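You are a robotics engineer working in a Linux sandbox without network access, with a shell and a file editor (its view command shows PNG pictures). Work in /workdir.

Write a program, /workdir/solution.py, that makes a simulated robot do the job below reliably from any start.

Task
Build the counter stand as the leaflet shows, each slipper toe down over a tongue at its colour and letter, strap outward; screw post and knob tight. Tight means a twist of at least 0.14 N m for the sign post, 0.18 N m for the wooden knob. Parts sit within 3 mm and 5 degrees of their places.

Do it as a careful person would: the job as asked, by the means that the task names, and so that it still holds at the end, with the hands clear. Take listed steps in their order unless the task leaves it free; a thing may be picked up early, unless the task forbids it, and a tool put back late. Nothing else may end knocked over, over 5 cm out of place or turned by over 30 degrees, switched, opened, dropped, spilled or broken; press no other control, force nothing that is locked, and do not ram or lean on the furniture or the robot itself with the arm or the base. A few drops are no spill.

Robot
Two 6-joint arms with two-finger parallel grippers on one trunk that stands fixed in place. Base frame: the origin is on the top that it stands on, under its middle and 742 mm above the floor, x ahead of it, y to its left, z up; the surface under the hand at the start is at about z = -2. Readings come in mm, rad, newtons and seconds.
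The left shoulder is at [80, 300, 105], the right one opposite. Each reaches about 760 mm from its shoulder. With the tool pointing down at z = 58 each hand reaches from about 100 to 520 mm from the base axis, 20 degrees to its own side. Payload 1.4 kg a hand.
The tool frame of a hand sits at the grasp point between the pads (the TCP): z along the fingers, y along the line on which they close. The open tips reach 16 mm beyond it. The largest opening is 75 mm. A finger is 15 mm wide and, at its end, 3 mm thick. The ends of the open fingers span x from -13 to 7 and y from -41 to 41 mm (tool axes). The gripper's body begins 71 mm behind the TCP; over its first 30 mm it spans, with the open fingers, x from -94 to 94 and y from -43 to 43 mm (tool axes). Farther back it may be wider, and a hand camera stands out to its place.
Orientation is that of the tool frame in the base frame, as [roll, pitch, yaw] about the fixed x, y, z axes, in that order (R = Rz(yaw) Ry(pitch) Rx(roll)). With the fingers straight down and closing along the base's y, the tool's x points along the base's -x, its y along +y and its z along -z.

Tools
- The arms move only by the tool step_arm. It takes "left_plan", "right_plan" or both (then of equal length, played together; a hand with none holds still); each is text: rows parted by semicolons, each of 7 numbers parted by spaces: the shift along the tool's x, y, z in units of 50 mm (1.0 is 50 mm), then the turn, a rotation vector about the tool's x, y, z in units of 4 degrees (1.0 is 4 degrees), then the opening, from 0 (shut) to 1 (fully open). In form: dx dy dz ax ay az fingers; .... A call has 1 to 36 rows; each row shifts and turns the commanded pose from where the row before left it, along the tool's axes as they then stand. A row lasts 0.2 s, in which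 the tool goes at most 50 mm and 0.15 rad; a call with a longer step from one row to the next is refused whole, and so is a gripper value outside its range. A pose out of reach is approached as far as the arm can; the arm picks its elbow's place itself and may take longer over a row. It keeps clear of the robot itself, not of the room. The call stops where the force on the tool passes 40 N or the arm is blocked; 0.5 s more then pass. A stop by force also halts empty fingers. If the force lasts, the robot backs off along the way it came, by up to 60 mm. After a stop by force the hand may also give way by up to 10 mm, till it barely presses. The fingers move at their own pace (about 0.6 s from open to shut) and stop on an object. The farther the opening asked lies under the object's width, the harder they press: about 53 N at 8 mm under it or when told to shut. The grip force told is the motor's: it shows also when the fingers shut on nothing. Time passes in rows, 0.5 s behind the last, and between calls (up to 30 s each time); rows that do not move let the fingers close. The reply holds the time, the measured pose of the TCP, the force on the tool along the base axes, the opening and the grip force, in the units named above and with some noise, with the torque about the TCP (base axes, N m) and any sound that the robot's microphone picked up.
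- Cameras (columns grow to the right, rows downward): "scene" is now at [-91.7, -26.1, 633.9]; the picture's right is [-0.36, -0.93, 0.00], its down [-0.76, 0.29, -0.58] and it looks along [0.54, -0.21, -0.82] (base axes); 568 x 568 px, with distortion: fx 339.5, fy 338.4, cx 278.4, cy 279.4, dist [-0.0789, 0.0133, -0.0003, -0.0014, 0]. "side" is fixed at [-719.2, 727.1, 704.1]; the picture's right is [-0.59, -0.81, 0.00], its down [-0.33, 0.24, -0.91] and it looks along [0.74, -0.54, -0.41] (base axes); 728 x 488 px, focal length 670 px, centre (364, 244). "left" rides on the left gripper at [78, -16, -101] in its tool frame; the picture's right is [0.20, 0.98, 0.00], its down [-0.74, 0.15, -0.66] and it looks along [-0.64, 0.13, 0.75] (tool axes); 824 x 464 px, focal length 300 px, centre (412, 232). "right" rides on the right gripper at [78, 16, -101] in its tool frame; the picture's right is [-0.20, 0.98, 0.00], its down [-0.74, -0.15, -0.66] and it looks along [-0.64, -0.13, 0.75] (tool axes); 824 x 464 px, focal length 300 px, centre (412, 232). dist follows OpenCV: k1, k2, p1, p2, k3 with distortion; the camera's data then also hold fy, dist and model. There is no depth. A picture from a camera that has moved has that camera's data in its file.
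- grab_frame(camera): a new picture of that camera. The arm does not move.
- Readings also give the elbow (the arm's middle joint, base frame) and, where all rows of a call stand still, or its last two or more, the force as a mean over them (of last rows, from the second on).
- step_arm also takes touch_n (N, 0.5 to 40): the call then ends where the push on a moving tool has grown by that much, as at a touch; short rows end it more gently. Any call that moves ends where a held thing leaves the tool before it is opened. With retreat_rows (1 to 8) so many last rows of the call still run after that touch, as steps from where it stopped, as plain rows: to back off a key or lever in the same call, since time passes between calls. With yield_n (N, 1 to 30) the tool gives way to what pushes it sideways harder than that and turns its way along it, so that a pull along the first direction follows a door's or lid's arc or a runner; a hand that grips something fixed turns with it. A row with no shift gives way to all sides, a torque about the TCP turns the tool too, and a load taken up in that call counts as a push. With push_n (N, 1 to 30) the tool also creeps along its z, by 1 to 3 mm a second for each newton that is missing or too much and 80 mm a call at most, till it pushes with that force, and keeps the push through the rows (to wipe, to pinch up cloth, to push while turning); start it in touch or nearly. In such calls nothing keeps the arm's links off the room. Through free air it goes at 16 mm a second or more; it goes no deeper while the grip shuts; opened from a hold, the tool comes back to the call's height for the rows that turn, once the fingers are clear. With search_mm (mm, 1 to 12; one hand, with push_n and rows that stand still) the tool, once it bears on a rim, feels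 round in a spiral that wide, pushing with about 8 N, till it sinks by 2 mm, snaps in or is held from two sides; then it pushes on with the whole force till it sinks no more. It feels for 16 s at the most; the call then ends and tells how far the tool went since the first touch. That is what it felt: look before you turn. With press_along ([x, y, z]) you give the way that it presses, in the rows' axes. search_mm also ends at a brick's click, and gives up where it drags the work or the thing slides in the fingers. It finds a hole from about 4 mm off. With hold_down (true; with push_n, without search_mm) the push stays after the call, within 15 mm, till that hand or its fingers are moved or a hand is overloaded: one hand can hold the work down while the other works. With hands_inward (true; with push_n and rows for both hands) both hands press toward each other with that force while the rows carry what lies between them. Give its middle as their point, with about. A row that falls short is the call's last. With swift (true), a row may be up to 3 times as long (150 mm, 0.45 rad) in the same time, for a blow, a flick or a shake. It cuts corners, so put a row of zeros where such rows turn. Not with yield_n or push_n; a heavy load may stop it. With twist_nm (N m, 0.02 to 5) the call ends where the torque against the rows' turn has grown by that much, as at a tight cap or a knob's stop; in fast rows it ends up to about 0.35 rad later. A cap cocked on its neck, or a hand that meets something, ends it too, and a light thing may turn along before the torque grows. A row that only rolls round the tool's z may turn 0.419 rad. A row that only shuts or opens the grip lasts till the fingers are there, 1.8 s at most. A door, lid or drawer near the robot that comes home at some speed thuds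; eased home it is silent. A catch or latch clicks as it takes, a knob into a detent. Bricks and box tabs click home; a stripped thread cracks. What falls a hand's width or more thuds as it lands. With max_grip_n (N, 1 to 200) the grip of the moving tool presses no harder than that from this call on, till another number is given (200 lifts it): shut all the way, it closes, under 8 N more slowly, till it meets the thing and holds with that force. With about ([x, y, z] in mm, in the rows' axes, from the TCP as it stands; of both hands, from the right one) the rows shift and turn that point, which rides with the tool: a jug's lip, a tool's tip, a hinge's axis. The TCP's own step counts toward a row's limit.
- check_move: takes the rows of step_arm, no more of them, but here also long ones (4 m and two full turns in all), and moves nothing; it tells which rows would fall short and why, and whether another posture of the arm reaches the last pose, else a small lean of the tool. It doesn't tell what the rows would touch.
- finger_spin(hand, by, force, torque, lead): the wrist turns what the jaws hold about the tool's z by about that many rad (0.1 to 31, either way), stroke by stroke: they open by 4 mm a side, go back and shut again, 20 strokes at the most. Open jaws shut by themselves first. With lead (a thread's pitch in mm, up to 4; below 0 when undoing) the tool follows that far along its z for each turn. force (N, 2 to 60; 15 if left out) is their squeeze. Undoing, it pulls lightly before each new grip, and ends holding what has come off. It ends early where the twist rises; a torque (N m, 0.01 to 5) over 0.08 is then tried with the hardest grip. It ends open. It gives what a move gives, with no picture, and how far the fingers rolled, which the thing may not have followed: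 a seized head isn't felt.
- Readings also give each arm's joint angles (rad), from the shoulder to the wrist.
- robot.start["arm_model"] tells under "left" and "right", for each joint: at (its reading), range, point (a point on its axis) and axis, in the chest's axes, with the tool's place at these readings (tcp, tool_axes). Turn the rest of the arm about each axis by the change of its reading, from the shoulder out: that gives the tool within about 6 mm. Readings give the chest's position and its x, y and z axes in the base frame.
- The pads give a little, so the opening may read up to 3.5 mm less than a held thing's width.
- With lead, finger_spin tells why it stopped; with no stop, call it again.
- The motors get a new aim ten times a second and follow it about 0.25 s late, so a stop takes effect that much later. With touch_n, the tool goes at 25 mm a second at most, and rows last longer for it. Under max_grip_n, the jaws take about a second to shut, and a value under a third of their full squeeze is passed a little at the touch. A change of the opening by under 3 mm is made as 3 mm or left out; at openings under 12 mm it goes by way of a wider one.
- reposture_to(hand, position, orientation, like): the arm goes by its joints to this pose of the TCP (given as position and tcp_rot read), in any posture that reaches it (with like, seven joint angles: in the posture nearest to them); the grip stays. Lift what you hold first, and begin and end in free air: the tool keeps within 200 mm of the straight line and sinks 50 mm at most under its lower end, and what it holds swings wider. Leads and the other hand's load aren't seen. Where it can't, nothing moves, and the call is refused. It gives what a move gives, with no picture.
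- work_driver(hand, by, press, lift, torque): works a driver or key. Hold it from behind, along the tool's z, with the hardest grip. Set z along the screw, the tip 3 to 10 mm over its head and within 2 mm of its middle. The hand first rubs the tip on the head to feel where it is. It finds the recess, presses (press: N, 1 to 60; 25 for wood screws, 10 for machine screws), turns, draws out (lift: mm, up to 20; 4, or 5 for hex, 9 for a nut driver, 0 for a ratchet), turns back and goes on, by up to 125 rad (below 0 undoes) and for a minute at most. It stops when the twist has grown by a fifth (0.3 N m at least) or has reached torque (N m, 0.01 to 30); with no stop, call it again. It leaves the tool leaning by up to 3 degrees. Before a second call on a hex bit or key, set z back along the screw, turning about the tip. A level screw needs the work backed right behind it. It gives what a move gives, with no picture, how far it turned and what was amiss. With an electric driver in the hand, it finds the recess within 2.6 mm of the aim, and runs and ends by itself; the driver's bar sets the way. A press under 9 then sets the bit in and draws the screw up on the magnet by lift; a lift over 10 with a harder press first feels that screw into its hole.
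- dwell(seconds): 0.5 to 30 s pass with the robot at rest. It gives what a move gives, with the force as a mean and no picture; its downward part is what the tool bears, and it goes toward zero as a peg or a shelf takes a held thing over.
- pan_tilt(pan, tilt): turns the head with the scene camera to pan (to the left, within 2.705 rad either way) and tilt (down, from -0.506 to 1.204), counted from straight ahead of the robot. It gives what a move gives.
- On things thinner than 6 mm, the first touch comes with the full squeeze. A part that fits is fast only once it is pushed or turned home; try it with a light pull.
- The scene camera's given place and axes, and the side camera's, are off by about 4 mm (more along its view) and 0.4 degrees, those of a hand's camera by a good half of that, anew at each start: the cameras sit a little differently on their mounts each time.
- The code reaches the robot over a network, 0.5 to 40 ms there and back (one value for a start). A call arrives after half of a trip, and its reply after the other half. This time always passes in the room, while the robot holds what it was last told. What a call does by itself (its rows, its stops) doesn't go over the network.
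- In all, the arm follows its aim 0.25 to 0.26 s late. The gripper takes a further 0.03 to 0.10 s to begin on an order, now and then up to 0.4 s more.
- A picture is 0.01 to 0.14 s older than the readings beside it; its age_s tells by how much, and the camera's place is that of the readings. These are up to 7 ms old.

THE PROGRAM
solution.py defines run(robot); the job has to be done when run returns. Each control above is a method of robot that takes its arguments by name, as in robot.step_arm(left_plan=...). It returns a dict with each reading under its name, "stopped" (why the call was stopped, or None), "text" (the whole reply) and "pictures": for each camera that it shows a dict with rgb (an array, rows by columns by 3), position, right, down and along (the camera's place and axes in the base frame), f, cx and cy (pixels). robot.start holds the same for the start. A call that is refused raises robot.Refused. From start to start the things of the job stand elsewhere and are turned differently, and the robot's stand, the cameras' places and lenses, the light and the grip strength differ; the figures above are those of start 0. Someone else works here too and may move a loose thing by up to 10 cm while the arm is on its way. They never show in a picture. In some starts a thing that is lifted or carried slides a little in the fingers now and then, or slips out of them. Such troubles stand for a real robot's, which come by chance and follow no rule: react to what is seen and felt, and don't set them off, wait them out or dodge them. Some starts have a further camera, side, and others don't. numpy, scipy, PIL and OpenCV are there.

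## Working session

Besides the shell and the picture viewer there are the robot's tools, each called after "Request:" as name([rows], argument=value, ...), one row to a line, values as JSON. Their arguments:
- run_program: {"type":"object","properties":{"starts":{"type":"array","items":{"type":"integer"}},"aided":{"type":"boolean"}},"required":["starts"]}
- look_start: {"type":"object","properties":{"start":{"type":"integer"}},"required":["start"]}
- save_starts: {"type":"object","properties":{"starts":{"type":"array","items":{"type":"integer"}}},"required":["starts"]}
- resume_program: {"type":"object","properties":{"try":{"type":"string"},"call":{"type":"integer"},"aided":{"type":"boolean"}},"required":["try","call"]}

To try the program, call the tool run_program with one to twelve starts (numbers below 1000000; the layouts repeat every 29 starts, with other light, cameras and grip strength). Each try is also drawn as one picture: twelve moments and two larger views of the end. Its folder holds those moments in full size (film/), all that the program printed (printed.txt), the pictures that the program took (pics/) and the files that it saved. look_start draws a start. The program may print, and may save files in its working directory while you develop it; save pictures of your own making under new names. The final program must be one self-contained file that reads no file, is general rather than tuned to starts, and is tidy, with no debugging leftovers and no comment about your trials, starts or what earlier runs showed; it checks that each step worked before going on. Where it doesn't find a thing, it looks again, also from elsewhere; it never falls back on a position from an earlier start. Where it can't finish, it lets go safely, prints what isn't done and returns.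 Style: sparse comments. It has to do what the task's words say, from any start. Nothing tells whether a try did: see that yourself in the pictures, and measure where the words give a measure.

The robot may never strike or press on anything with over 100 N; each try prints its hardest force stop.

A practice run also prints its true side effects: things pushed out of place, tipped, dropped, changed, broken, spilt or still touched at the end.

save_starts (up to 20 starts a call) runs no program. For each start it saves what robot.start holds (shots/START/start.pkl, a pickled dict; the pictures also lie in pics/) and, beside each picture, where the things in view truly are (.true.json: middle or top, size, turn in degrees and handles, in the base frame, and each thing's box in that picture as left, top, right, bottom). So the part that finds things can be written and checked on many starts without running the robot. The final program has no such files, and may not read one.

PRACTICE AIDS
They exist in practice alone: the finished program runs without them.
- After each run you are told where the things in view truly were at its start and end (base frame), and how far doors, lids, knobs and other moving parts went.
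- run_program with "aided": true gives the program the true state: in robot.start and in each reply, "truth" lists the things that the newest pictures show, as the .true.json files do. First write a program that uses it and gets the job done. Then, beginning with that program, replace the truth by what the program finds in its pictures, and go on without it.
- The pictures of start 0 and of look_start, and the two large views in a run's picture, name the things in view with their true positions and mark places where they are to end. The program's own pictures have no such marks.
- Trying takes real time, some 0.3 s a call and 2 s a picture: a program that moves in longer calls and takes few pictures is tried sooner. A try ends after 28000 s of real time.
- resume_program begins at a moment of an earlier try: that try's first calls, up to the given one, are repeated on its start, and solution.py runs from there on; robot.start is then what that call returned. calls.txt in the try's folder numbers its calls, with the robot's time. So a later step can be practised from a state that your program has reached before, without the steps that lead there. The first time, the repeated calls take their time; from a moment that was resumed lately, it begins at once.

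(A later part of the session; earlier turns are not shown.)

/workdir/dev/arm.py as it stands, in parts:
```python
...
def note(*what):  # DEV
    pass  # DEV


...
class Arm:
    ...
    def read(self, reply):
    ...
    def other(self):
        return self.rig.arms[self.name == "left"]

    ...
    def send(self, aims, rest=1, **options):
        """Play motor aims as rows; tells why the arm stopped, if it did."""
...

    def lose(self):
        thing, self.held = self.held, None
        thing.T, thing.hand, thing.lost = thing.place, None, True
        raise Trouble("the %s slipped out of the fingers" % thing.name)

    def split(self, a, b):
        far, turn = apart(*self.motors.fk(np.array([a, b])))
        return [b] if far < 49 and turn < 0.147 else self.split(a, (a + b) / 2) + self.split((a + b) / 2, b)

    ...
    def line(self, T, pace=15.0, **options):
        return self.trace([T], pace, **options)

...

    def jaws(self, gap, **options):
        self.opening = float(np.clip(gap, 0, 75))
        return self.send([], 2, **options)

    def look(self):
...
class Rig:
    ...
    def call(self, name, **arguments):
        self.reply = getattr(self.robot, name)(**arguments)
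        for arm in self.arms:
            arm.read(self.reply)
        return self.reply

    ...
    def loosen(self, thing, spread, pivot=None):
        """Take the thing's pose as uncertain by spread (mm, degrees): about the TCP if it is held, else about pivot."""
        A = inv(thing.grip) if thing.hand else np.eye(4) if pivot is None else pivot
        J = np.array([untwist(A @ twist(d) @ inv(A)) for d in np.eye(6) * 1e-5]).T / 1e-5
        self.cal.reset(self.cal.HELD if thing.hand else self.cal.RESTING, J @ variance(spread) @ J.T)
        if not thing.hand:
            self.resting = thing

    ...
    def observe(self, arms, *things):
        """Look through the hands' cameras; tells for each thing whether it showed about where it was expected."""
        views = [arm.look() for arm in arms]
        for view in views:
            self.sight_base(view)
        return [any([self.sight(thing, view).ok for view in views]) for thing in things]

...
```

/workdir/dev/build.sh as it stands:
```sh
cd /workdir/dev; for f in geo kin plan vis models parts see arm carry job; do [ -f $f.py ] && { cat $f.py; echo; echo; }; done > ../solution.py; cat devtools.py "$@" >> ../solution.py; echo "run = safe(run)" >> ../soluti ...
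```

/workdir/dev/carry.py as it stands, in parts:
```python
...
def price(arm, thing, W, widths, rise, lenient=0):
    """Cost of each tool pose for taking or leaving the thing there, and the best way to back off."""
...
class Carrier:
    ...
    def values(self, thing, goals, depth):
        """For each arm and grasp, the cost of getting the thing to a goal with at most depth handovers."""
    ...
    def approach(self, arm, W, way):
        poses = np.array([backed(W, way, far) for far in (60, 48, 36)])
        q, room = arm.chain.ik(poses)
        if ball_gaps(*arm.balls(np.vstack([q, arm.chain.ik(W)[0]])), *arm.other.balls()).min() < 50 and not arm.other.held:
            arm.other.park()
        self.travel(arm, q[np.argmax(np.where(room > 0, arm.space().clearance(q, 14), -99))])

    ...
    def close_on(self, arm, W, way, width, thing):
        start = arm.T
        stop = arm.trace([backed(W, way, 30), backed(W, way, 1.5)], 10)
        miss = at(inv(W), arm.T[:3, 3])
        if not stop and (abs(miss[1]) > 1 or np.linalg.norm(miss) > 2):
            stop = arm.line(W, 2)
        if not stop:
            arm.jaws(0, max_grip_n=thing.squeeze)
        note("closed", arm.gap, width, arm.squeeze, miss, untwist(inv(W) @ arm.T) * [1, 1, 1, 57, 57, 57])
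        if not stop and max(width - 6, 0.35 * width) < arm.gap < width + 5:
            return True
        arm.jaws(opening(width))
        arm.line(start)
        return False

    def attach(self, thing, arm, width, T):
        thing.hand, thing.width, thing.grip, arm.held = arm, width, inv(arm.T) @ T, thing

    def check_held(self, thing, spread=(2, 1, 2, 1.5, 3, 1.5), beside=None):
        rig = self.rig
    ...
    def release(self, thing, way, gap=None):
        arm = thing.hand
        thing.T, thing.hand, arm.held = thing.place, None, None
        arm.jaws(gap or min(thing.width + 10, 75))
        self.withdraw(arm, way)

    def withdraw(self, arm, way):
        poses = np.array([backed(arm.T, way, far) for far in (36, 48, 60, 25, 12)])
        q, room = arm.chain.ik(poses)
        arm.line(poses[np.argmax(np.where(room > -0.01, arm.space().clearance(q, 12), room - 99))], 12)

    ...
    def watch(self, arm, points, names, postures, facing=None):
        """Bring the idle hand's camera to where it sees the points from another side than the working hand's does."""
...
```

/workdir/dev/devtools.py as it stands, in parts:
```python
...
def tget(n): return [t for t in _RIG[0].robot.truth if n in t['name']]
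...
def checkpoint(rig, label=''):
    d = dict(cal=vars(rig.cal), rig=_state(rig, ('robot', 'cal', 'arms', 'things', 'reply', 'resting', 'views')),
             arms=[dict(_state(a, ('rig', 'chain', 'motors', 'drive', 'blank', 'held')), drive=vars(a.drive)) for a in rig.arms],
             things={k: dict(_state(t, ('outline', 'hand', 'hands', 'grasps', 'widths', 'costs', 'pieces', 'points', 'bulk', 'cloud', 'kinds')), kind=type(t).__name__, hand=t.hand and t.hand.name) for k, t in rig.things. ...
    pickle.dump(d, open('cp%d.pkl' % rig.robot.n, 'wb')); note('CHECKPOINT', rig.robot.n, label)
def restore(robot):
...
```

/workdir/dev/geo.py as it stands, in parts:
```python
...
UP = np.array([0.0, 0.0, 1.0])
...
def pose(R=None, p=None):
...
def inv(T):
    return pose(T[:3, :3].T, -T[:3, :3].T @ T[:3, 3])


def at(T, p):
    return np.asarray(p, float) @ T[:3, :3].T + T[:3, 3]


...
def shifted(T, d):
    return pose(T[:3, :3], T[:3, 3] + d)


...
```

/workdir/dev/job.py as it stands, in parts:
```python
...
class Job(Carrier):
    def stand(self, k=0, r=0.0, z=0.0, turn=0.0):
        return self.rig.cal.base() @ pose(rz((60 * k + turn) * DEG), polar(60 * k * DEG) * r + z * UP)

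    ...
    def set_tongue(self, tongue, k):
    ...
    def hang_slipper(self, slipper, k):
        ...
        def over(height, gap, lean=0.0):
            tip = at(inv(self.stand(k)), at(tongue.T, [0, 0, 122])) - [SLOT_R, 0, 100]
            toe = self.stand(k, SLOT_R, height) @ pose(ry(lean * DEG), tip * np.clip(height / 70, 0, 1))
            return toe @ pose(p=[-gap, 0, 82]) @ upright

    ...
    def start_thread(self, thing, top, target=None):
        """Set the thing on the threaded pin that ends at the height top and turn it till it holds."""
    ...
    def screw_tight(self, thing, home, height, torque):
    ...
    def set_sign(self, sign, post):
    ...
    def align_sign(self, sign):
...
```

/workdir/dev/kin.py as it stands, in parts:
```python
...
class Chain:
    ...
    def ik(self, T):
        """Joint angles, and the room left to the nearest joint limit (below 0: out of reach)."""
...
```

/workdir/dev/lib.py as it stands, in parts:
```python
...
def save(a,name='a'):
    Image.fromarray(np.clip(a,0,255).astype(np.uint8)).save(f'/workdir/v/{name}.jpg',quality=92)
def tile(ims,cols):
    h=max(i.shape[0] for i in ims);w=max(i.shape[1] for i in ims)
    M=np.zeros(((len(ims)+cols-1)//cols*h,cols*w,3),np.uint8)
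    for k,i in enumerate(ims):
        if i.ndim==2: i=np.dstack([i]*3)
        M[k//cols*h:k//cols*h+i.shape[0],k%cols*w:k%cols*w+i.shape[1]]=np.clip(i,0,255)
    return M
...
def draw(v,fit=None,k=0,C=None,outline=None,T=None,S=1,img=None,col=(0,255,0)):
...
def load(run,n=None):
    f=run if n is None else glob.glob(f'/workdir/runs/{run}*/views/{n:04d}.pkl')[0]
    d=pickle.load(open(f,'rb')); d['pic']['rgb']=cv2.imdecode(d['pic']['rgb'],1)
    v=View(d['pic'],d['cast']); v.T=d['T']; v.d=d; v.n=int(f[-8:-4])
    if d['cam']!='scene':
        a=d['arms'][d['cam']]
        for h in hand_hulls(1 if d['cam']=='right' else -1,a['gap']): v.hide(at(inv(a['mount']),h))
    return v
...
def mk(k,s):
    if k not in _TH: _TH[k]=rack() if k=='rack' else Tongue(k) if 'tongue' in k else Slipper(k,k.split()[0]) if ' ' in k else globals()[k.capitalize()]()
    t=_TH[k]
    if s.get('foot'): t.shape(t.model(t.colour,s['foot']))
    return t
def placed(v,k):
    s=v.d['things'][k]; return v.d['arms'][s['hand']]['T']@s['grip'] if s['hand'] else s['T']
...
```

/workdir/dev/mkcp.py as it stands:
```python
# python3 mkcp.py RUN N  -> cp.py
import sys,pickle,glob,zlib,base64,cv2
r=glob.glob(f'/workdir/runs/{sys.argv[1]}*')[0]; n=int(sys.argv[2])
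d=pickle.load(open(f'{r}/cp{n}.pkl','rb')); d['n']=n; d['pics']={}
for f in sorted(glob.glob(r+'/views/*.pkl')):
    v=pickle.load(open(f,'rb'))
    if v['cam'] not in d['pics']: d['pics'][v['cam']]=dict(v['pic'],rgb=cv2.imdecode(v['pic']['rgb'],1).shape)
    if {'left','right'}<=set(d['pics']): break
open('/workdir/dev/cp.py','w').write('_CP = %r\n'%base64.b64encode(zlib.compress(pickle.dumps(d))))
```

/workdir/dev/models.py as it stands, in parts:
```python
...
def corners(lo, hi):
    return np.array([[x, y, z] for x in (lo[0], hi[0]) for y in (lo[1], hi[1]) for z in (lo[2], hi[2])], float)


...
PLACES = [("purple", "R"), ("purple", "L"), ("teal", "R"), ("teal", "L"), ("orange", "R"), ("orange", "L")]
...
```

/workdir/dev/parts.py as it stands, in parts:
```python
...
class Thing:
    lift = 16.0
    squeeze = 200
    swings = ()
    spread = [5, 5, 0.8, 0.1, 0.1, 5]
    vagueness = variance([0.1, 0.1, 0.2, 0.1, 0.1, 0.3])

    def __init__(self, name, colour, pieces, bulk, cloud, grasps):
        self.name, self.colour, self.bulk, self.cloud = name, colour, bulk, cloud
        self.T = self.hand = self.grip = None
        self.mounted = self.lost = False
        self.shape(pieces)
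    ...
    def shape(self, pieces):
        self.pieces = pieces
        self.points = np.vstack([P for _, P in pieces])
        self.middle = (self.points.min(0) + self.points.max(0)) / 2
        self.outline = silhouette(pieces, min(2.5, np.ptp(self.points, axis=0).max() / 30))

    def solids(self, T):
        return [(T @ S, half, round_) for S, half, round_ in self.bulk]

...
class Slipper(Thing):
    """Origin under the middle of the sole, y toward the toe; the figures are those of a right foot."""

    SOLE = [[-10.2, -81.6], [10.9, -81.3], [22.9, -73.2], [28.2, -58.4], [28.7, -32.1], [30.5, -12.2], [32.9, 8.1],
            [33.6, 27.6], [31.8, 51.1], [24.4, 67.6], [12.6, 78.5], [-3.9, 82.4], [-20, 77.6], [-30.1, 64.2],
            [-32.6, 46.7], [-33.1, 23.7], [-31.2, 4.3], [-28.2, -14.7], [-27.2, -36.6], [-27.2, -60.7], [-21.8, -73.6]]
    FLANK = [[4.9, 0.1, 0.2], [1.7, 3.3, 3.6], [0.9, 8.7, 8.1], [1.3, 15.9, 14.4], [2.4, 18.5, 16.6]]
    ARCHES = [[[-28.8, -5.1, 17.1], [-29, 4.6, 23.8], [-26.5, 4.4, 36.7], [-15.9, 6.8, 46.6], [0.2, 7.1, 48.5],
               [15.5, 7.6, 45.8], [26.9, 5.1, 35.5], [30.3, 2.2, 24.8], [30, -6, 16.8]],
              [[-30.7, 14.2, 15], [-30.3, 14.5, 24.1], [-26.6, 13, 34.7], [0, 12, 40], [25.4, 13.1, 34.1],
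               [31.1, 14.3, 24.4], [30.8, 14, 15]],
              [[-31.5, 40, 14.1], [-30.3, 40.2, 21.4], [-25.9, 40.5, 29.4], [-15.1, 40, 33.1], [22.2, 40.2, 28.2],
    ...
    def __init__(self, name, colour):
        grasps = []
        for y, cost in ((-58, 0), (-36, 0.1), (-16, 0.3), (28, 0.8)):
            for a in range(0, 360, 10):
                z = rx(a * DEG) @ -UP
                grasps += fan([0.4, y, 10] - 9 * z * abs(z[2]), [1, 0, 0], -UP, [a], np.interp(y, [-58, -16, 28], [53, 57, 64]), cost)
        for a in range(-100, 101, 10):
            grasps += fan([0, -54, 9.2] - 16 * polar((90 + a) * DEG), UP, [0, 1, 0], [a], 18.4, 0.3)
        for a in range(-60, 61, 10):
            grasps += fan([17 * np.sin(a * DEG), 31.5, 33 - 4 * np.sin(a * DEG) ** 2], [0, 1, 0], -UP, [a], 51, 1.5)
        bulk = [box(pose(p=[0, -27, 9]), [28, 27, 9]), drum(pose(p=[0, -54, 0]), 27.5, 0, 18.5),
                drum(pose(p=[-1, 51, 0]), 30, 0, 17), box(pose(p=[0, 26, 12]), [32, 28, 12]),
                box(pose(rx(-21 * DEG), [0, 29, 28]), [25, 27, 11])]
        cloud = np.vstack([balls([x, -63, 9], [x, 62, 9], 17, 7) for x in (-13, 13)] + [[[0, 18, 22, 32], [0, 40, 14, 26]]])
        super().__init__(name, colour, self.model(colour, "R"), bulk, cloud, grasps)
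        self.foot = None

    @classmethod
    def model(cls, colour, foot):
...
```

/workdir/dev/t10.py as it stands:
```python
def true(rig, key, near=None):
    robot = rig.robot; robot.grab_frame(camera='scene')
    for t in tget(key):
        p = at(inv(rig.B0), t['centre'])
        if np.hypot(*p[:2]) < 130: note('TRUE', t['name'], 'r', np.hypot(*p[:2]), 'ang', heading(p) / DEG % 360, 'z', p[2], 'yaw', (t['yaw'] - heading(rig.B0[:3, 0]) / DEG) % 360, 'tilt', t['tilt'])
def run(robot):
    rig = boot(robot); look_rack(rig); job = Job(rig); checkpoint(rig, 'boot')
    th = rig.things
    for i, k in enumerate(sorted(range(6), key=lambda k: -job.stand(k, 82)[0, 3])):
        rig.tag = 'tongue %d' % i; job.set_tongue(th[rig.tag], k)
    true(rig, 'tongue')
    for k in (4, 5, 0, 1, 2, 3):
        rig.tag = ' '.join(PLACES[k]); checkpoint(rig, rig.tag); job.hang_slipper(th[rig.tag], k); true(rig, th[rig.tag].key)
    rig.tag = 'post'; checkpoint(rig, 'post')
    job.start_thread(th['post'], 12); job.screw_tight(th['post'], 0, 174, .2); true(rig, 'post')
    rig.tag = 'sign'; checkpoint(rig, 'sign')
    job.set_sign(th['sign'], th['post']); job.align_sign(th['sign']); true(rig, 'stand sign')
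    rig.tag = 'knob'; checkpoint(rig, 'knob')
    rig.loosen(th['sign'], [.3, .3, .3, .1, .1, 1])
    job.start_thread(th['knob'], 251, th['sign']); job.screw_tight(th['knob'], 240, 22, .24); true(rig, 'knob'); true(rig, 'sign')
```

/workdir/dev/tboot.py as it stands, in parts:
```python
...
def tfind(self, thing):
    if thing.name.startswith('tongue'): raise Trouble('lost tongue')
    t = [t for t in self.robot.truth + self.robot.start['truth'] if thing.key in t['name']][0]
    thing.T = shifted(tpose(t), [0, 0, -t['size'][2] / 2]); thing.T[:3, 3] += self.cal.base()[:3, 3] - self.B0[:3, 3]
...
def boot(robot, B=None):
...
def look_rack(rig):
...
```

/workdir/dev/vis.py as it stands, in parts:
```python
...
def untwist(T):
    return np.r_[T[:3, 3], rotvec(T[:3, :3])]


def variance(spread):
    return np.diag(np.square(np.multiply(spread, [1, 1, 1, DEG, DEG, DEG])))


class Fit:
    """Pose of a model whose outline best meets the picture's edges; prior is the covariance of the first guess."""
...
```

```bash
cd /workdir/dev
python3 - <<'EOF'
s=open('parts.py').read()
s=s.replace("    squeeze = 200\n","    squeeze, give = 200, 6\n")
s=s.replace('''    SOLE = [[-10.2''','''    squeeze, give = 22, 16
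    vagueness = variance([0.3, 0.3, 0.3, 0.3, 0.5, 0.3])
    SOLE = [[-10.2''')
open('parts.py','w').write(s)
s=open('carry.py').read()
s=s.replace("max(width - 6, 0.35 * width)","max(width - thing.give, 0.3 * width)")
open('carry.py','w').write(s)
s=open('t10.py').read()
a=s.index("def run(")
s=s[:a]+'''def run(robot):
    if '_CP' in globals(): rig = restore(robot)
    else: rig = boot(robot); look_rack(rig)
    job = Job(rig); th = rig.things
    def todo(n):
        if not th[n].mounted:
            rig.tag = n; checkpoint(rig, n)
            if 'tongue' not in n:
                robot_look(rig)
            return True
    for i, k in enumerate(sorted(range(6), key=lambda k: -job.stand(k, 82)[0, 3])):
        if todo('tongue %d' % i): job.set_tongue(th[rig.tag], k)
    for k in (4, 5, 0, 1, 2, 3):
        if todo(' '.join(PLACES[k])): job.hang_slipper(th[rig.tag], k); true(rig, th[rig.tag].key)
    if todo('post'): job.start_thread(th['post'], 12); checkpoint(rig); job.screw_tight(th['post'], 0, 174, .2); true(rig, 'post')
    if todo('sign'): job.set_sign(th['sign'], th['post']); job.align_sign(th['sign']); true(rig, 'stand sign')
    if todo('knob'):
        rig.loosen(th['sign'], [.3, .3, .3, .1, .1, 1]); job.start_thread(th['knob'], 251, th['sign']); checkpoint(rig)
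    job.screw_tight(th['knob'], 240, 22, .24); true(rig, '')
def robot_look(rig):
    rig.robot.grab_frame(camera='scene')
    for t in rig.things.values():
        if hasattr(t, 'key') and not t.mounted and not t.hand and tget(t.key): rig.find(t)
'''
open('t10.py','w').write(s)
s=open('tboot.py').read()
s=s.replace("self.robot.truth + self.robot.start['truth']","self.robot.truth + (self.robot.start.get('truth') or [])")
open('tboot.py','w').write(s)
EOF
cat > lg.sh <<'EOF'
# sh lg.sh RUN [n]
for r in /workdir/runs/$1*; do echo $r; grep -v " pic \| base \| sight \| settle \|restored\|reply: stopped\| watch " $r/log.txt | cut -c1-170 | grep -v "^   *File\|^    " | tail -${2:-50}; done
EOF
python3 mkcp.py 014_start18 213 && sh build.sh tboot.py cp.py t10.py
```

```text
(no output)
```

Request:
resume_program(try="014_start18", call=213, aided=true)

```text
start 18: the program ran to its end; ended at 518 s after 52 calls; force stops 0; side effects: stand orange right is still touched; picture: runs/015_start18/film.png
truly, at the start (base frame, mm): stand base middle [375.0, 205.0, 14.0], turned -98.0 degrees; small orange right-foot slipper middle [368.0, -142.0, 18.0], turned 6.0 degrees; small orange left-foot slipper middle [492.0, 510.0, 18.0], turned -178.0 degrees; small purple right-foot slipper middle [136.0, 597.0, 18.0], turned 3.0 degrees; small purple left-foot slipper middle [578.0, -195.0, 18.0], turned 92.0 degrees; small teal right-foot slipper middle [258.0, -113.0, 18.0], turned 1.0 degrees; small teal left-foot slipper middle [398.0, 581.0, 18.0], turned -180.0 degrees; wooden tongue middle [196.0, 446.0, 60.0], turned -100.0 degrees; wooden tongue middle [229.0, 440.0, 60.0], turned -100.0 degrees; wooden tongue middle [269.0, 433.0, 60.0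], turned -100.0 degrees; wooden tongue middle [314.0, 425.0, 60.0], turned -100.0 degrees; wooden tongue middle [354.0, 418.0, 60.0], turned -100.0 degrees; wooden tongue middle [387.0, 412.0, 60.0], turned -100.0 degrees; stand sign middle [276.0, 16.0, 19.0], turned -177.0 degrees; sign post middle [580.0, 118.0, 133.0], turned -128.0 degrees; wooden knob middle [131.0, 55.0, 8.0], turned -2.0 degrees
truly, at the end (base frame, mm): stand base middle [375.0, 205.0, 14.0], turned -98.0 degrees; small orange right-foot slipper middle [373.0, -147.0, 37.0], turned 3.0 degrees; small orange left-foot slipper middle [492.0, 510.0, 18.0], turned -178.0 degrees; small purple right-foot slipper middle [136.0, 597.0, 18.0], turned 3.0 degrees; small purple left-foot slipper middle [578.0, -195.0, 18.0], turned 92.0 degrees; small teal right-foot slipper middle [258.0, -113.0, 18.0], turned 1.0 degrees; small teal left-foot slipper middle [398.0, 581.0, 18.0], turned -180.0 degrees; wooden tongue middle [451.0, 235.0, 61.0], turned -69.0 degrees; wooden tongue middle [439.0, 155.0, 61.0], turned -128.0 degrees; wooden tongue middle [387.0, 286.0, 61.0], turned 172.0 degrees; wooden tongue middle [364.0, 124.0, 61.0], turned 172.0 degrees; wooden tongue middle [312.0, 255.0, 61.0], turned -129.0 degrees; wooden tongue middle [299.0, 175.0, 61.0], turned -68.0 degrees; stand sign middle [276.0, 16.0, 19.0], turned -177.0 degrees; sign post middle [580.0, 118.0, 133.0], turned -128.0 degrees; wooden knob middle [131.0, 55.0, 8.0], turned -2.0 degrees
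CRASH 5, 125, 25], tongue)
                ~~~~~~~~~~^^^^^^^^^^^^^^^^^^^^^^^^^^^^^^^^^^^^^^^^^^^^^^^^^^^^^^
  File "solution.py", line 1568, in hover
    goal, way = self.bring(thing, goals)
                ~~~~~~~~~~^^^^^^^^^^^^^^
  File "solution.py", line 1397, in bring
    raise Trouble("no way to bring the %s to its place" % thing.name)
<run_path>.Trouble: no way to bring the orange R to its place
```

```bash
sh /workdir/dev/lg.sh 015 70
```

```text
/workdir/runs/015_start18
 436.4 CHECKPOINT 213 orange R
 436.4 TAKE orange R right grasp 196 [0.4 30.9 17.9] [0.00 -0.34 -0.94] 64.00 cost 1.29 7.13 0.00
 455.8 closed 45.50 64.00 18.70 [-0.2 0.3 -1.6] [0.84 0.69 0.63 -0.16 0.38 -0.30]
 459.1 TAKE orange R right grasp 196 [0.4 30.9 17.9] [0.00 -0.34 -0.94] 64.00 cost 1.41 7.26 0.00
 467.6 closed 45.80 64.00 19.20 [-0.0 0.7 -2.5] [0.81 0.15 0.50 -0.06 0.22 -0.10]
 470.8 TAKE orange R right grasp 196 [0.4 30.9 17.9] [0.00 -0.34 -0.94] 64.00 cost 1.46 7.30 0.00
 477.3 closed 46.50 64.00 18.90 [-0.2 0.5 -1.7] [0.29 0.52 0.05 -0.22 0.31 -0.31]
 481.0 TAKE orange R right grasp 196 [0.4 30.9 17.9] [0.00 -0.34 -0.94] 64.00 cost 1.56 7.40 0.00
 487.3 closed 46.80 64.00 15.80 [0.3 0.9 -1.3] [0.60 0.61 0.07 -0.18 0.31 -0.24]
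 490.6 TAKE orange R right grasp 196 [0.4 30.9 17.9] [0.00 -0.34 -0.94] 64.00 cost 1.91 7.76 0.00
 496.9 closed 46.80 64.00 15.60 [0.4 0.1 -1.2] [0.51 0.16 -0.86 -0.08 0.41 -0.38]
 500.2 TAKE orange R right grasp 196 [0.4 30.9 17.9] [0.00 -0.34 -0.94] 64.00 cost 2.06 7.91 0.00
 507.1 closed 45.80 64.00 19.00 [0.2 0.5 -1.1] [0.14 0.80 0.20 -0.26 0.45 -0.22]
 510.4 TAKE orange R right grasp 196 [0.4 30.9 17.9] [0.00 -0.34 -0.94] 64.00 cost 2.14 7.98 0.00
 515.7 closed 53.50 64.00 7.30 [0.9 0.2 -1.7] [1.1 0.1 -1.7 -0.0 0.1 -0.1]
 517.5 Traceback (most recent call last):
<run_path>.Trouble: no way to bring the orange R to its place
```

```bash
cd /workdir/dev; grep " sight \| pic " ../runs/015_start18/log.txt | cut -c1-150; ls ../runs/015_start18/film; python3 - <<'EOF'
from lib import *
f=sorted(glob.glob('/workdir/runs/015*/views/*')); ns=[int(x[-8:-4]) for x in f]
for n in ns: print(untwist(placed(load('015',n),'orange R')))
v=load('015',ns[1]); a=draw(v,outline=mk('orange R',{}).outline,T=placed(v,'orange R'))
b=np.array(Image.open('/workdir/runs/015_start18/film.png').convert('RGB'))[600:,640:]
save(tile([a,b],2))
EOF
```

```text
 450.0   pic 219 right orange R
 450.0   sight orange R right True 116 0.97 35 [0.8 -2.8 -0.4 0.1 0.1 0.2 -0.0] 0.85
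 460.2   pic 226 right orange R
 460.2   sight orange R right True 118 0.97 35 [0.2 -1.3 -0.1 0.1 0.1 -0.2 0.0] 0.32
 471.9   pic 234 right orange R
 471.9   sight orange R right True 116 0.97 35 [0.7 -1.3 -0.2 0.1 0.0 -0.6 0.0] 0.47
 482.1   pic 241 right orange R
 482.1   sight orange R right True 117 0.98 35 [0.37 -0.12 -0.39 0.07 0.07 0.05 -0.01] 0.34
 491.7   pic 248 right orange R
 491.7   sight orange R right True 118 0.97 35 [0.22 -0.19 -0.11 0.09 0.05 -0.33 0.06] 0.27
 501.3   pic 255 right orange R
 501.3   sight orange R right True 118 0.97 35 [0.6 -1.3 -0.0 0.1 0.1 -0.6 0.0] 0.23
 511.5   pic 262 right orange R
 511.5   sight orange R right True 117 0.97 35 [-0.3 -1.1 -0.2 0.0 0.0 -0.2 0.0] 0.15
00_0s.png
01_30s.png
02_60s.png
03_84s.png
04_111s.png
05_148s.png
06_195s.png
07_251s.png
08_324s.png
09_387s.png
10_437s.png
11_518s.png
[ 366.48 -138.97   -8.49    0.      0.      0.1 ]
[ 367.61 -141.64   -8.64    0.      0.      0.11]
[ 367.98 -142.93   -8.68    0.      0.      0.1 ]
[ 368.82 -144.16   -8.75    0.      0.      0.09]
[ 369.2  -144.29   -8.91    0.      0.      0.09]
[ 369.43 -144.47   -8.95    0.      0.      0.09]
[ 370.11 -145.73   -8.97    0.      0.      0.08]
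```

View /workdir/v/a.jpg

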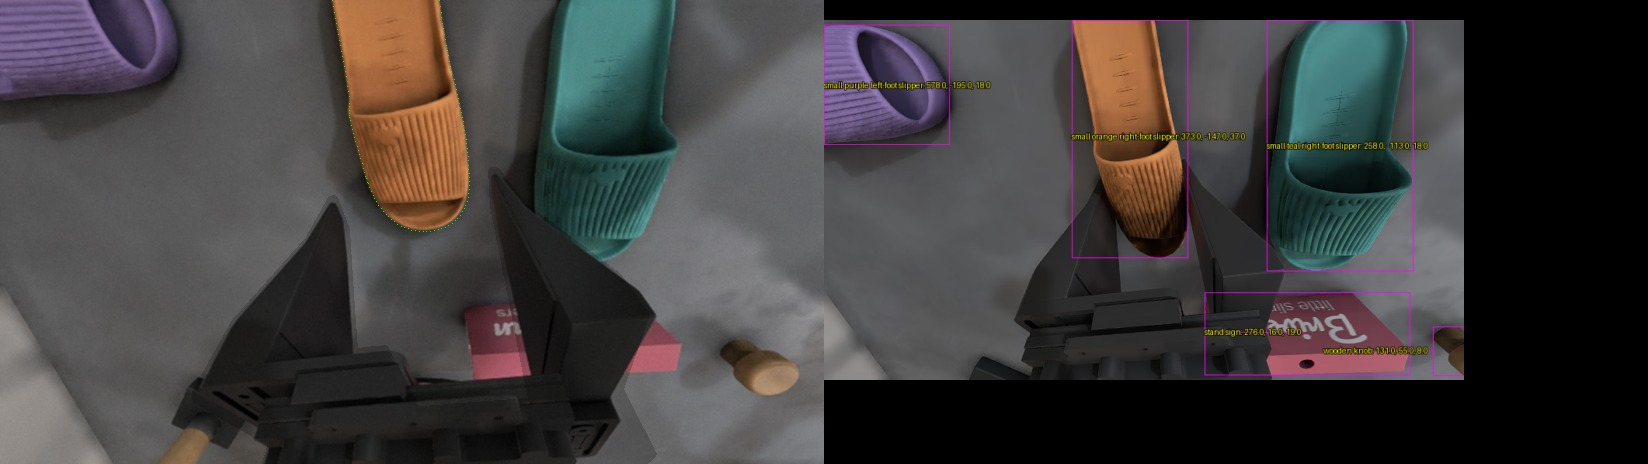

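```bash
cd /workdir/dev; cat > t11.py <<'EOF'
def run(robot):
    rig = restore(robot); job = Job(rig); o = rig.things['orange R']; a = rig.arms[1]; rig.tag = 'orange R'
    c, ways = price(a, o, o.T @ o.grasps, o.widths, o.lift)
    g = np.argmin(c + 99 * (o.widths != 53)); G = o.grasps[g]; note(G[:3, 2:].T, c[g])
    a.opening = 70
    job.approach(a, o.T @ G, 0)
    job.watch(a, at(o.T, corners([-30, -80, 20], [30, 80, 80])), [o.name], a.chain.ik(np.array([o.T @ G, shifted(o.T @ G, 60 * UP)]))[0])
    for F in (2, 3, 5, 7.5, 12):
        rig.loosen(o, o.spread); rig.observe(rig.arms, o); W = o.T @ G
        a.line(W, 8); a.jaws(0, max_grip_n=F); note('F', F, a.gap, a.squeeze)
        for k in range(2): a.send([], 4); note('   ', a.gap, a.squeeze)
        job.attach(o, a, 53, o.T)
        try:
            a.line(shifted(W, 30 * UP), 8)
            for k in range(2):
                a.look(); a.other.look(); t = tget('orange right')[0]; note('up', a.gap, a.squeeze, t)
                a.send([], 25)
            a.line(W, 8)
        except Trouble as e: note(e)
        job.release(o, 0, 70) if o.hand else (a.jaws(70), job.withdraw(a, 0))
    for g in (52, 50, 48, 46):
        rig.loosen(o, o.spread); rig.observe([a], o); W = o.T @ G
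        a.line(W, 8); a.jaws(g, max_grip_n=200); note('G', g, a.gap, a.squeeze); a.send([], 4); note('   ', a.gap, a.squeeze); a.jaws(70); job.withdraw(a, 0)
EOF
sh build.sh tboot.py cp.py t11.py
```

```text
(no output)
```

Request:
resume_program(try="014_start18", call=213, aided=true)

```text
start 18: the program ran to its end; ended at 609 s after 108 calls; force stops 0; side effects: none; picture: runs/016_start18/film.png
truly, at the start (base frame, mm): stand base middle [375.0, 205.0, 14.0], turned -98.0 degrees; small orange right-foot slipper middle [368.0, -142.0, 18.0], turned 6.0 degrees; small orange left-foot slipper middle [492.0, 510.0, 18.0], turned -178.0 degrees; small purple right-foot slipper middle [136.0, 597.0, 18.0], turned 3.0 degrees; small purple left-foot slipper middle [578.0, -195.0, 18.0], turned 92.0 degrees; small teal right-foot slipper middle [258.0, -113.0, 18.0], turned 1.0 degrees; small teal left-foot slipper middle [398.0, 581.0, 18.0], turned -180.0 degrees; wooden tongue middle [196.0, 446.0, 60.0], turned -100.0 degrees; wooden tongue middle [229.0, 440.0, 60.0], turned -100.0 degrees; wooden tongue middle [269.0, 433.0, 60.0], turned -100.0 degrees; wooden tongue middle [314.0, 425.0, 60.0], turned -100.0 degrees; wooden tongue middle [354.0, 418.0, 60.0], turned -100.0 degrees; wooden tongue middle [387.0, 412.0, 60.0], turned -100.0 degrees; stand sign middle [276.0, 16.0, 19.0], turned -177.0 degrees; sign post middle [580.0, 118.0, 133.0], turned -128.0 degrees; wooden knob middle [131.0, 55.0, 8.0], turned -2.0 degrees
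truly, at the end (base frame, mm): stand base middle [375.0, 205.0, 14.0], turned -98.0 degrees; small orange right-foot slipper middle [365.0, -140.0, 18.0], turned -2.0 degrees; small orange left-foot slipper middle [492.0, 510.0, 18.0], turned -178.0 degrees; small purple right-foot slipper middle [136.0, 597.0, 18.0], turned 3.0 degrees; small purple left-foot slipper middle [578.0, -195.0, 18.0], turned 92.0 degrees; small teal right-foot slipper middle [258.0, -113.0, 18.0], turned 1.0 degrees; small teal left-foot slipper middle [398.0, 581.0, 18.0], turned -180.0 degrees; wooden tongue middle [451.0, 235.0, 61.0], turned -69.0 degrees; wooden tongue middle [439.0, 155.0, 61.0], turned -128.0 degrees; wooden tongue middle [387.0, 286.0, 61.0], turned 172.0 degrees; wooden tongue middle [364.0, 124.0, 61.0], turned 172.0 degrees; wooden tongue middle [312.0, 255.0, 61.0], turned -129.0 degrees; wooden tongue middle [299.0, 175.0, 61.0], turned -68.0 degrees; stand sign middle [276.0, 16.0, 19.0], turned -177.0 degrees; sign post middle [580.0, 118.0, 133.0], turned -128.0 degrees; wooden knob middle [131.0, 55.0, 8.0], turned -2.0 degrees
```

```bash
grep -v " base \| sight " /workdir/runs/016_start18/log.txt | sed "s/'name': 'small orange right-foot slipper', //" | cut -c1-200
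```

```text
 436.4 restored left [0.20 0.18 -0.10 -0.21 0.05 0.15]
 436.4 restored right [-0.08 0.40 -0.27 0.32 -0.09 -0.30]
 436.4 [0.0 0.0 -1.0 0.4 -58.0 19.0] 0.50
 441.1 watch 763 303 2.02
 445.8   pic 218 left orange R
 445.8   pic 219 right orange R
 451.0 F 2 47.80 3.20
 452.3     47.80 2.90
 453.7     47.80 2.70
 455.8   pic 225 right orange R
 455.8   pic 226 left orange R
 455.8 up 47.80 2.90 {'centre': [368.0, -142.0, 44.0], 'size': [64.0, 161.0, 48.0], 'yaw': 5.0, 'tilt': 2, 'foot_top_z': [17.0, 71.0]}
 461.5   pic 228 right orange R
 461.5   pic 229 left orange R
 461.5 up 47.80 3.10 {'centre': [368.0, -141.0, 42.0], 'size': [64.0, 161.0, 48.0], 'yaw': 5.0, 'tilt': 5, 'foot_top_z': [11.0, 73.0]}
 472.2   pic 234 left orange R
 472.2   pic 235 right orange R
 476.6 F 3 48.50 3.10
 477.9     48.50 2.80
 479.3     48.50 2.70
 481.4   pic 241 right orange R
 481.4   pic 242 left orange R
 481.4 up 48.50 2.40 {'centre': [368.0, -140.0, 36.0], 'size': [64.0, 161.0, 48.0], 'yaw': 5.0, 'tilt': 14, 'foot_top_z': [-7.0, 79.0]}
 487.1   pic 244 right orange R
 487.1   pic 245 left orange R
 487.1 up 48.50 2.60 {'centre': [368.0, -140.0, 36.0], 'size': [64.0, 161.0, 48.0], 'yaw': 5.0, 'tilt': 14, 'foot_top_z': [-7.0, 79.0]}
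 498.0   pic 250 left orange R
 498.0   pic 251 right orange R
 502.6 F 5 48.20 3.00
 503.9     45.20 5.30
 505.3     45.00 5.40
 507.4   pic 257 right orange R
 507.4   pic 258 left orange R
 507.4 up 45.00 5.30 {'centre': [368.0, -141.0, 49.0], 'size': [64.0, 161.0, 48.0], 'yaw': 3.0, 'tilt': 0, 'foot_top_z': [24.0, 73.0]}
 513.1   pic 260 right orange R
 513.1   pic 261 left orange R
 513.1 up 45.00 5.40 {'centre': [368.0, -141.0, 49.0], 'size': [64.0, 161.0, 48.0], 'yaw': 3.0, 'tilt': 0, 'foot_top_z': [25.0, 73.0]}
 523.8   pic 266 left orange R
 523.8   pic 267 right orange R
 528.8 F 7.50 46.20 10.60
 530.1     43.20 6.80
 531.5     43.20 6.90
 533.6   pic 273 right orange R
 533.6   pic 274 left orange R
 533.6 up 43.20 7.60 {'centre': [368.0, -141.0, 48.0], 'size': [64.0, 161.0, 48.0], 'yaw': 2.0, 'tilt': 1, 'foot_top_z': [23.0, 72.0]}
 539.3   pic 276 right orange R
 539.3   pic 277 left orange R
 539.3 up 43.20 6.90 {'centre': [369.0, -140.0, 48.0], 'size': [64.0, 161.0, 48.0], 'yaw': 2.0, 'tilt': 1, 'foot_top_z': [23.0, 72.0]}
 550.2   pic 282 left orange R
 550.2   pic 283 right orange R
 555.7 F 12 43.00 9.90
 557.0     42.50 8.20
 558.4     42.50 7.90
 560.5   pic 289 right orange R
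 560.5   pic 290 left orange R
 560.5 up 42.50 8.20 {'centre': [368.0, -140.0, 50.0], 'size': [64.0, 161.0, 48.0], 'yaw': 1.0, 'tilt': 0, 'foot_top_z': [26.0, 75.0]}
 566.2   pic 292 right orange R
 566.2   pic 293 left orange R
 566.2 up 42.50 7.70 {'centre': [368.0, -140.0, 50.0], 'size': [64.0, 161.0, 48.0], 'yaw': 1.0, 'tilt': 0, 'foot_top_z': [26.0, 75.0]}
 577.1   pic 298 right orange R
 580.5 G 52 51.50 0.70
 581.9     51.50 1.10
 585.0   pic 304 right orange R
 587.2    reply: stopped in row 2 (right hand) the held thing left the tool; the commanded pose is now the measured one
 588.3 right stopped in row 2 (right hand): the held thing left the tool; the commanded pose is now the measured one
 588.3 G 50 50.00 1.80
 589.7     50.00 1.40
 592.8   pic 310 right orange R
 596.2 G 48 48.50 2.30
 597.5     48.50 2.90
 600.6   pic 316 right orange R
 602.9    reply: stopped in row 2 (right hand) the held thing left the tool; the commanded pose is now the measured one
 604.2 right stopped in row 2 (right hand): the held thing left the tool; the commanded pose is now the measured one
 604.2 G 46 45.50 4.40
 605.5     45.50 4.80
```

```bash
cd /workdir/dev
cat > s10.py <<'EOF'
from lib import *
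o=mk('orange R',{}); base=o.model('orange','R'); ims=[]
for ns in ((225,226),(257,258),(289,290)):
    V=[load('016',n) for n in ns]; T=placed(V[0],'orange R'); gap=V[0].d['arms']['right']['gap']
    def sc(s):
        o.shape([(c,(P-[0,0,24])*s+[0,0,24]) for c,P in base]); return [Fit(o.outline,v,T,variance([1.5,1.5,1.5,2,1,2]),6) for v in V]
    s=np.array([gap/53,1,1.])
    for it in range(2):
      for k in range(3):
        c=[s+np.eye(3)[k]*d for d in np.arange(-.06,.061,.02)]; m=[sum(f.share for f in sc(x)) for x in c]; s=c[np.argmax(m)]
    F=sc(s); print(gap,gap/53,s,[(round(f.share,2),f.x*[1,1,1,57,57,57,1]) for f in F])
    ims+=[draw(v,f,outline=o.outline) for v,f in zip(V,F)]
save(tile(ims[-2:],2))
EOF
python3 s10.py
```

```text
47.8 0.9018867924528301 [0.9 1.  1. ] [(0.75, array([-0.67, -0.18, -1.59, -0.46,  0.02,  1.32, -0.12])), (0.77, array([-0.7 ,  0.87, -0.74, -2.71,  1.16, -1.93,  0.05]))]
45.0 0.8490566037735849 [0.83 1.   1.02] [(0.93, array([ 0.02, -0.19, -0.55, -0.8 ,  0.18, -0.94, -0.05])), (0.72, array([ 0.78,  0.59,  0.36, -0.32,  0.12, -1.52, -0.02]))]
42.5 0.8018867924528302 [0.78 1.   1.  ] [(0.93, array([ 0.14, -0.03, -0.38, -0.71,  0.13, -0.54, -0.06])), (0.76, array([ 0.07,  1.77,  0.45, -0.22,  0.25, -0.8 ,  0.16]))]
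```

View /workdir/v/a.jpg

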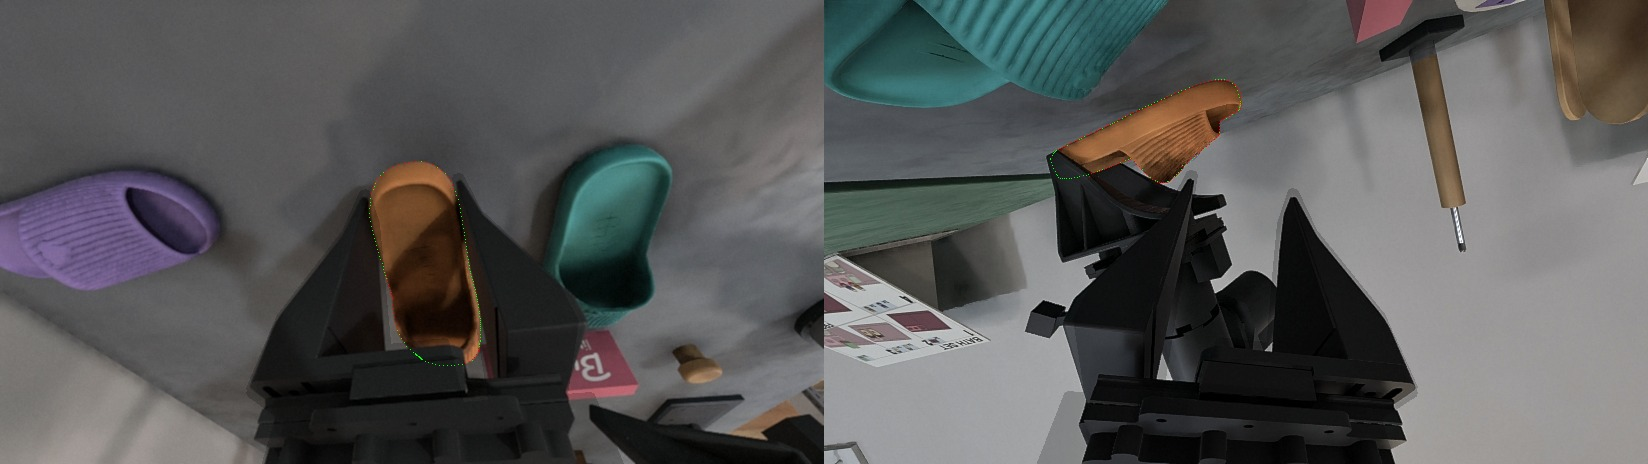

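```bash
cd /workdir/dev; python3 - <<'EOF'
s=open('parts.py').read()
s=s.replace("    squeeze, give = 22, 16\n","    squeeze, give = 5.5, 15\n")
s=s.replace('''    def solids(self, T):''','''    def squash(self, G, share):
        pass

    def solids(self, T):''')
s=s.replace('''        self.foot = None

''','''        self.foot, self.strain = None, np.eye(4)

    def squash(self, G, share):
        """The foam narrows as a whole along the line on which the fingers close."""
        self.strain = G @ np.diag([1, share, 1, 1]) @ inv(G)
        self.shape([(colour, at(self.strain, P)) for colour, P in self.model(self.colour, self.foot)])

''')
s=s.replace("[53, 57, 64]","[54, 57, 64]")
open('parts.py','w').write(s)
s=open('carry.py').read()
s=s.replace("arm.jaws(0, max_grip_n=thing.squeeze)","arm.jaws(0, 2 if thing.squeeze > 20 else 9, max_grip_n=thing.squeeze)")
s=s.replace("inv(arm.T) @ T, thing\n","inv(arm.T) @ T, thing\n        thing.squash(inv(thing.grip), min(arm.gap / width, 1))\n")
s=s.replace('''        thing.T, thing.hand, arm.held = thing.place, None, None
''','''        arm.let_go()
''')
open('carry.py','w').write(s)
s=open('arm.py').read()
s=s.replace('''    def lose(self):
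        thing, self.held = self.held, None
        thing.T, thing.hand, thing.lost = thing.place, None, True
        raise''','''    def let_go(self):
        thing, self.held = self.held, None
        thing.T, thing.hand = thing.place, None
        thing.squash(np.eye(4), 1)
        return thing

    def lose(self):
        thing = self.let_go()
        thing.lost = True
        raise''')
s=s.replace('''    def jaws(self, gap, **options):
        self.opening = float(np.clip(gap, 0, 75))
        return self.send([], 2, **options)''','''    def jaws(self, gap, rest=2, **options):
        self.opening = float(np.clip(gap, 0, 75))
        return self.send([], rest, **options)''')
open('arm.py','w').write(s)
s=open('job.py').read()
s=s.replace("return toe @ pose(p=[-gap, 0, 82]) @ upright","return toe @ upright @ pose(p=-at(slipper.strain, [0, 82, gap]))")
open('job.py','w').write(s)
EOF
sh build.sh tboot.py cp.py t10.py
```

```text
(no output)
```

Request:
resume_program(try="014_start18", call=213, aided=true)

```text
start 18: the program ran to its end; ended at 512 s after 41 calls; force stops 0; side effects: none; picture: runs/017_start18/film.png
truly, at the start (base frame, mm): stand base middle [375.0, 205.0, 14.0], turned -98.0 degrees; small orange right-foot slipper middle [368.0, -142.0, 18.0], turned 6.0 degrees; small orange left-foot slipper middle [492.0, 510.0, 18.0], turned -178.0 degrees; small purple right-foot slipper middle [136.0, 597.0, 18.0], turned 3.0 degrees; small purple left-foot slipper middle [578.0, -195.0, 18.0], turned 92.0 degrees; small teal right-foot slipper middle [258.0, -113.0, 18.0], turned 1.0 degrees; small teal left-foot slipper middle [398.0, 581.0, 18.0], turned -180.0 degrees; wooden tongue middle [196.0, 446.0, 60.0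], turned -100.0 degrees; wooden tongue middle [229.0, 440.0, 60.0], turned -100.0 degrees; wooden tongue middle [269.0, 433.0, 60.0], turned -100.0 degrees; wooden tongue middle [314.0, 425.0, 60.0], turned -100.0 degrees; wooden tongue middle [354.0, 418.0, 60.0], turned -100.0 degrees; wooden tongue middle [387.0, 412.0, 60.0], turned -100.0 degrees; stand sign middle [276.0, 16.0, 19.0], turned -177.0 degrees; sign post middle [580.0, 118.0, 133.0], turned -128.0 degrees; wooden knob middle [131.0, 55.0, 8.0], turned -2.0 degrees
truly, at the end (base frame, mm): stand base middle [375.0, 205.0, 14.0], turned -98.0 degrees; small orange right-foot slipper middle [305.0, 264.0, 101.0], turned 48.0 degrees; small orange left-foot slipper middle [492.0, 510.0, 18.0], turned -178.0 degrees; small purple right-foot slipper middle [136.0, 597.0, 18.0], turned 3.0 degrees; small purple left-foot slipper middle [578.0, -195.0, 18.0], turned 92.0 degrees; small teal right-foot slipper middle [258.0, -113.0, 18.0], turned 1.0 degrees; small teal left-foot slipper middle [398.0, 581.0, 18.0], turned -180.0 degrees; wooden tongue middle [451.0, 235.0, 61.0], turned -69.0 degrees; wooden tongue middle [439.0, 155.0, 61.0], turned -128.0 degrees; wooden tongue middle [387.0, 286.0, 61.0], turned 172.0 degrees; wooden tongue middle [364.0, 124.0, 61.0], turned 172.0 degrees; wooden tongue middle [310.0, 257.0, 61.0], turned -128.0 degrees; wooden tongue middle [299.0, 175.0, 61.0], turned -68.0 degrees; stand sign middle [276.0, 16.0, 19.0], turned -177.0 degrees; sign post middle [580.0, 118.0, 133.0], turned -128.0 degrees; wooden knob middle [131.0, 55.0, 8.0], turned -2.0 degrees
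CRASH ^^^^^^^^^^^^^^^^^^
  File "solution.py", line 1583, in hover
    goal, way = self.bring(thing, goals)
                ~~~~~~~~~~^^^^^^^^^^^^^^
  File "solution.py", line 1402, in bring
    self.take(thing, goals)
    ~~~~~~~~~^^^^^^^^^^^^^^
  File "solution.py", line 1422, in take
    raise Trouble("neither hand can take the %s" % thing.name)
<run_path>.Trouble: neither hand can take the orange L
```

```bash
sh /workdir/dev/lg.sh 017 70
```

```text
/workdir/runs/017_start18
 436.4 CHECKPOINT 213 orange R
 436.4 TAKE orange R right grasp 196 [0.4 30.9 17.9] [0.00 -0.34 -0.94] 64.00 cost 1.29 7.13 0.00
 456.1 closed 53.20 64.00 5.60 [-0.5 0.4 -1.2] [0.42 -0.11 -0.44 -0.03 0.31 -0.11]
 457.9 bring orange R right inf
 457.9 PASS orange R to left 61 [0.4 -39.9 12.2] [0.00 0.87 -0.50] 55.57 5.02 7.35
 481.0 closed 42.20 55.57 5.80 [-0.6 0.1 -1.8] [-1.5 0.9 -0.6 -0.4 -0.2 -0.6]
 484.8 bring orange R left 1.08
 503.0 threading [1.4 0.4 0.5] [-0.50 0.50 0.40]
 503.0 threaded [-0.1 1.1 0.9]
 507.6 lowered [1.5 -1.1 3.5] [3.1 -0.8 1.9]
 511.1 MOUNTED orange R [1.4 0.4 2.6 -1.4 3.3 -0.3]
 511.1 TRUE small orange right-foot slipper r 91.55 ang 237.87 z 79.00 yaw 146.00 tilt 93
 511.1 CHECKPOINT 253 orange L
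 511.1 Traceback (most recent call last):
<run_path>.Trouble: neither hand can take the orange L
```

```bash
cd /workdir/dev; ls ../runs/003_start0/pics ../runs/003_start0 ../runs/004_start17/pics | tr '\n' ' '; python3 - <<'EOF'
from lib import *
f=sorted(glob.glob('/workdir/runs/003*/pics/*.png'))
ims=[]
for x in f:
    im=cv2.resize(np.array(Image.open(x).convert('RGB')),(300,170),interpolation=cv2.INTER_AREA); cv2.putText(im,x.split('/')[-1],(3,14),0,.45,(255,255,0)); ims.append(im)
save(tile(ims,5))
EOF
```

```text
../runs/003_start0: calls.txt film film.png printed.txt solution.py  ../runs/004_start17/pics: 000_left.json 000_left.png 000_right.json 000_right.png 000_scene.json 000_scene.png 000_side.json 000_side.png 004_right.json 004_right.png 007_right.json 007_right.png 009_right.json 009_right.png 011_right.json 011_right.png 015_right.json 015_right.png 019_right.json 019_right.png 022_left.json 022_left.png 025_left.json 025_left.png 027_left.json 027_left.png 031_right.json 031_right.png 033_right.json 033_right.png 036_right.json 036_right.png 039_right.json 039_right.png 040_left.json 040_left.png ls: cannot access '../runs/003_start0/pics': No such file or directory
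Traceback (most recent call last):
  File "<stdin>", line 6, in <module>
  File "/workdir/dev/lib.py", line 10, in tile
    h=max(i.shape[0] for i in ims);w=max(i.shape[1] for i in ims)
ValueError: max() iterable argument is empty
```

View /workdir/v/a.jpg

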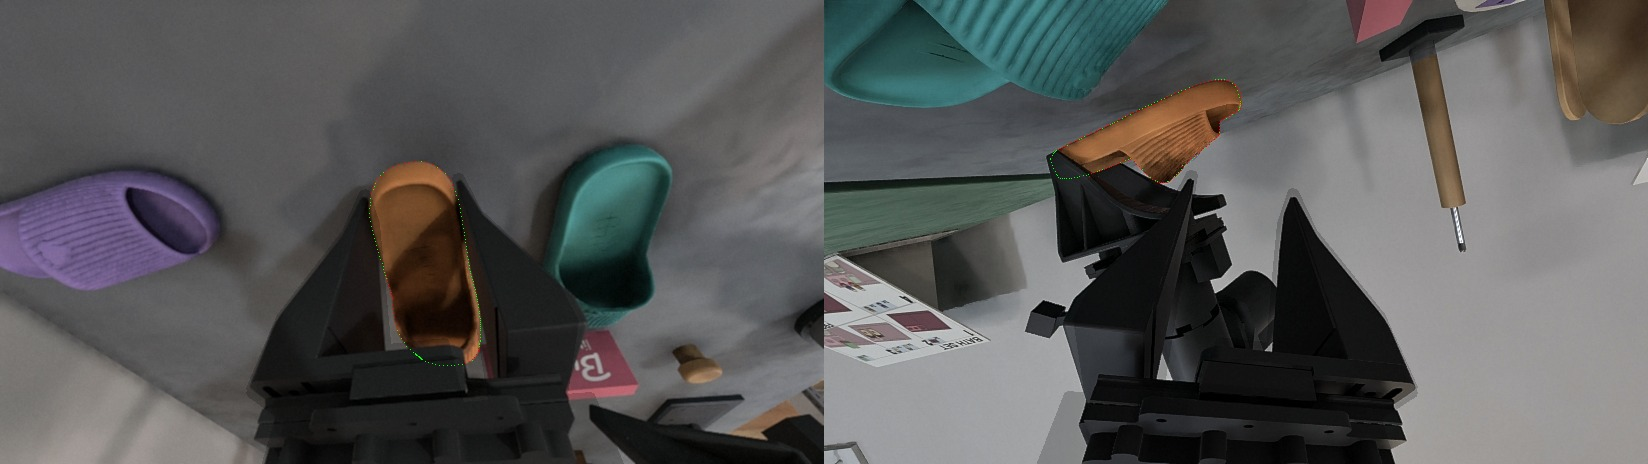

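```bash
cd /workdir/dev; python3 - <<'EOF'
from lib import *
save(tile([np.array(Image.open('/workdir/runs/004_start17/pics/%s_left.png'%n).convert('RGB')) for n in ('025','027')],2))
EOF
cat ../runs/004_start17/pics/025_left.json ../runs/004_start17/pics/027_left.json | tr -d ' \n'; sed -n 20,28p ../runs/004_start17/calls.txt
```

```text
{"position":[265.9,198.0,155.6],"right":[0.1552,0.985,-0.0747],"down":[0.505,-0.0142,0.863],"along":[0.8491,-0.1717,-0.4997],"f":299.5,"cx":412.0,"cy":232.0,"age_s":0.036}{"position":[178.2,230.7,280.0],"right":[0.1644,0.9834,-0.076],"down":[0.5038,-0.0175,0.8636],"along":[0.848,-0.1802,-0.4984],"f":299.5,"cx":412.0,"cy":232.0,"age_s":0.034}20 24.3 s step_arm
21 24.3 s grab_frame
22 26.1 s step_arm
23 26.1 s grab_frame
24 28.2 s step_arm
25 31.3 s step_arm
26 31.4 s grab_frame
27 34.5 s step_arm
28 34.5 s grab_frame
```

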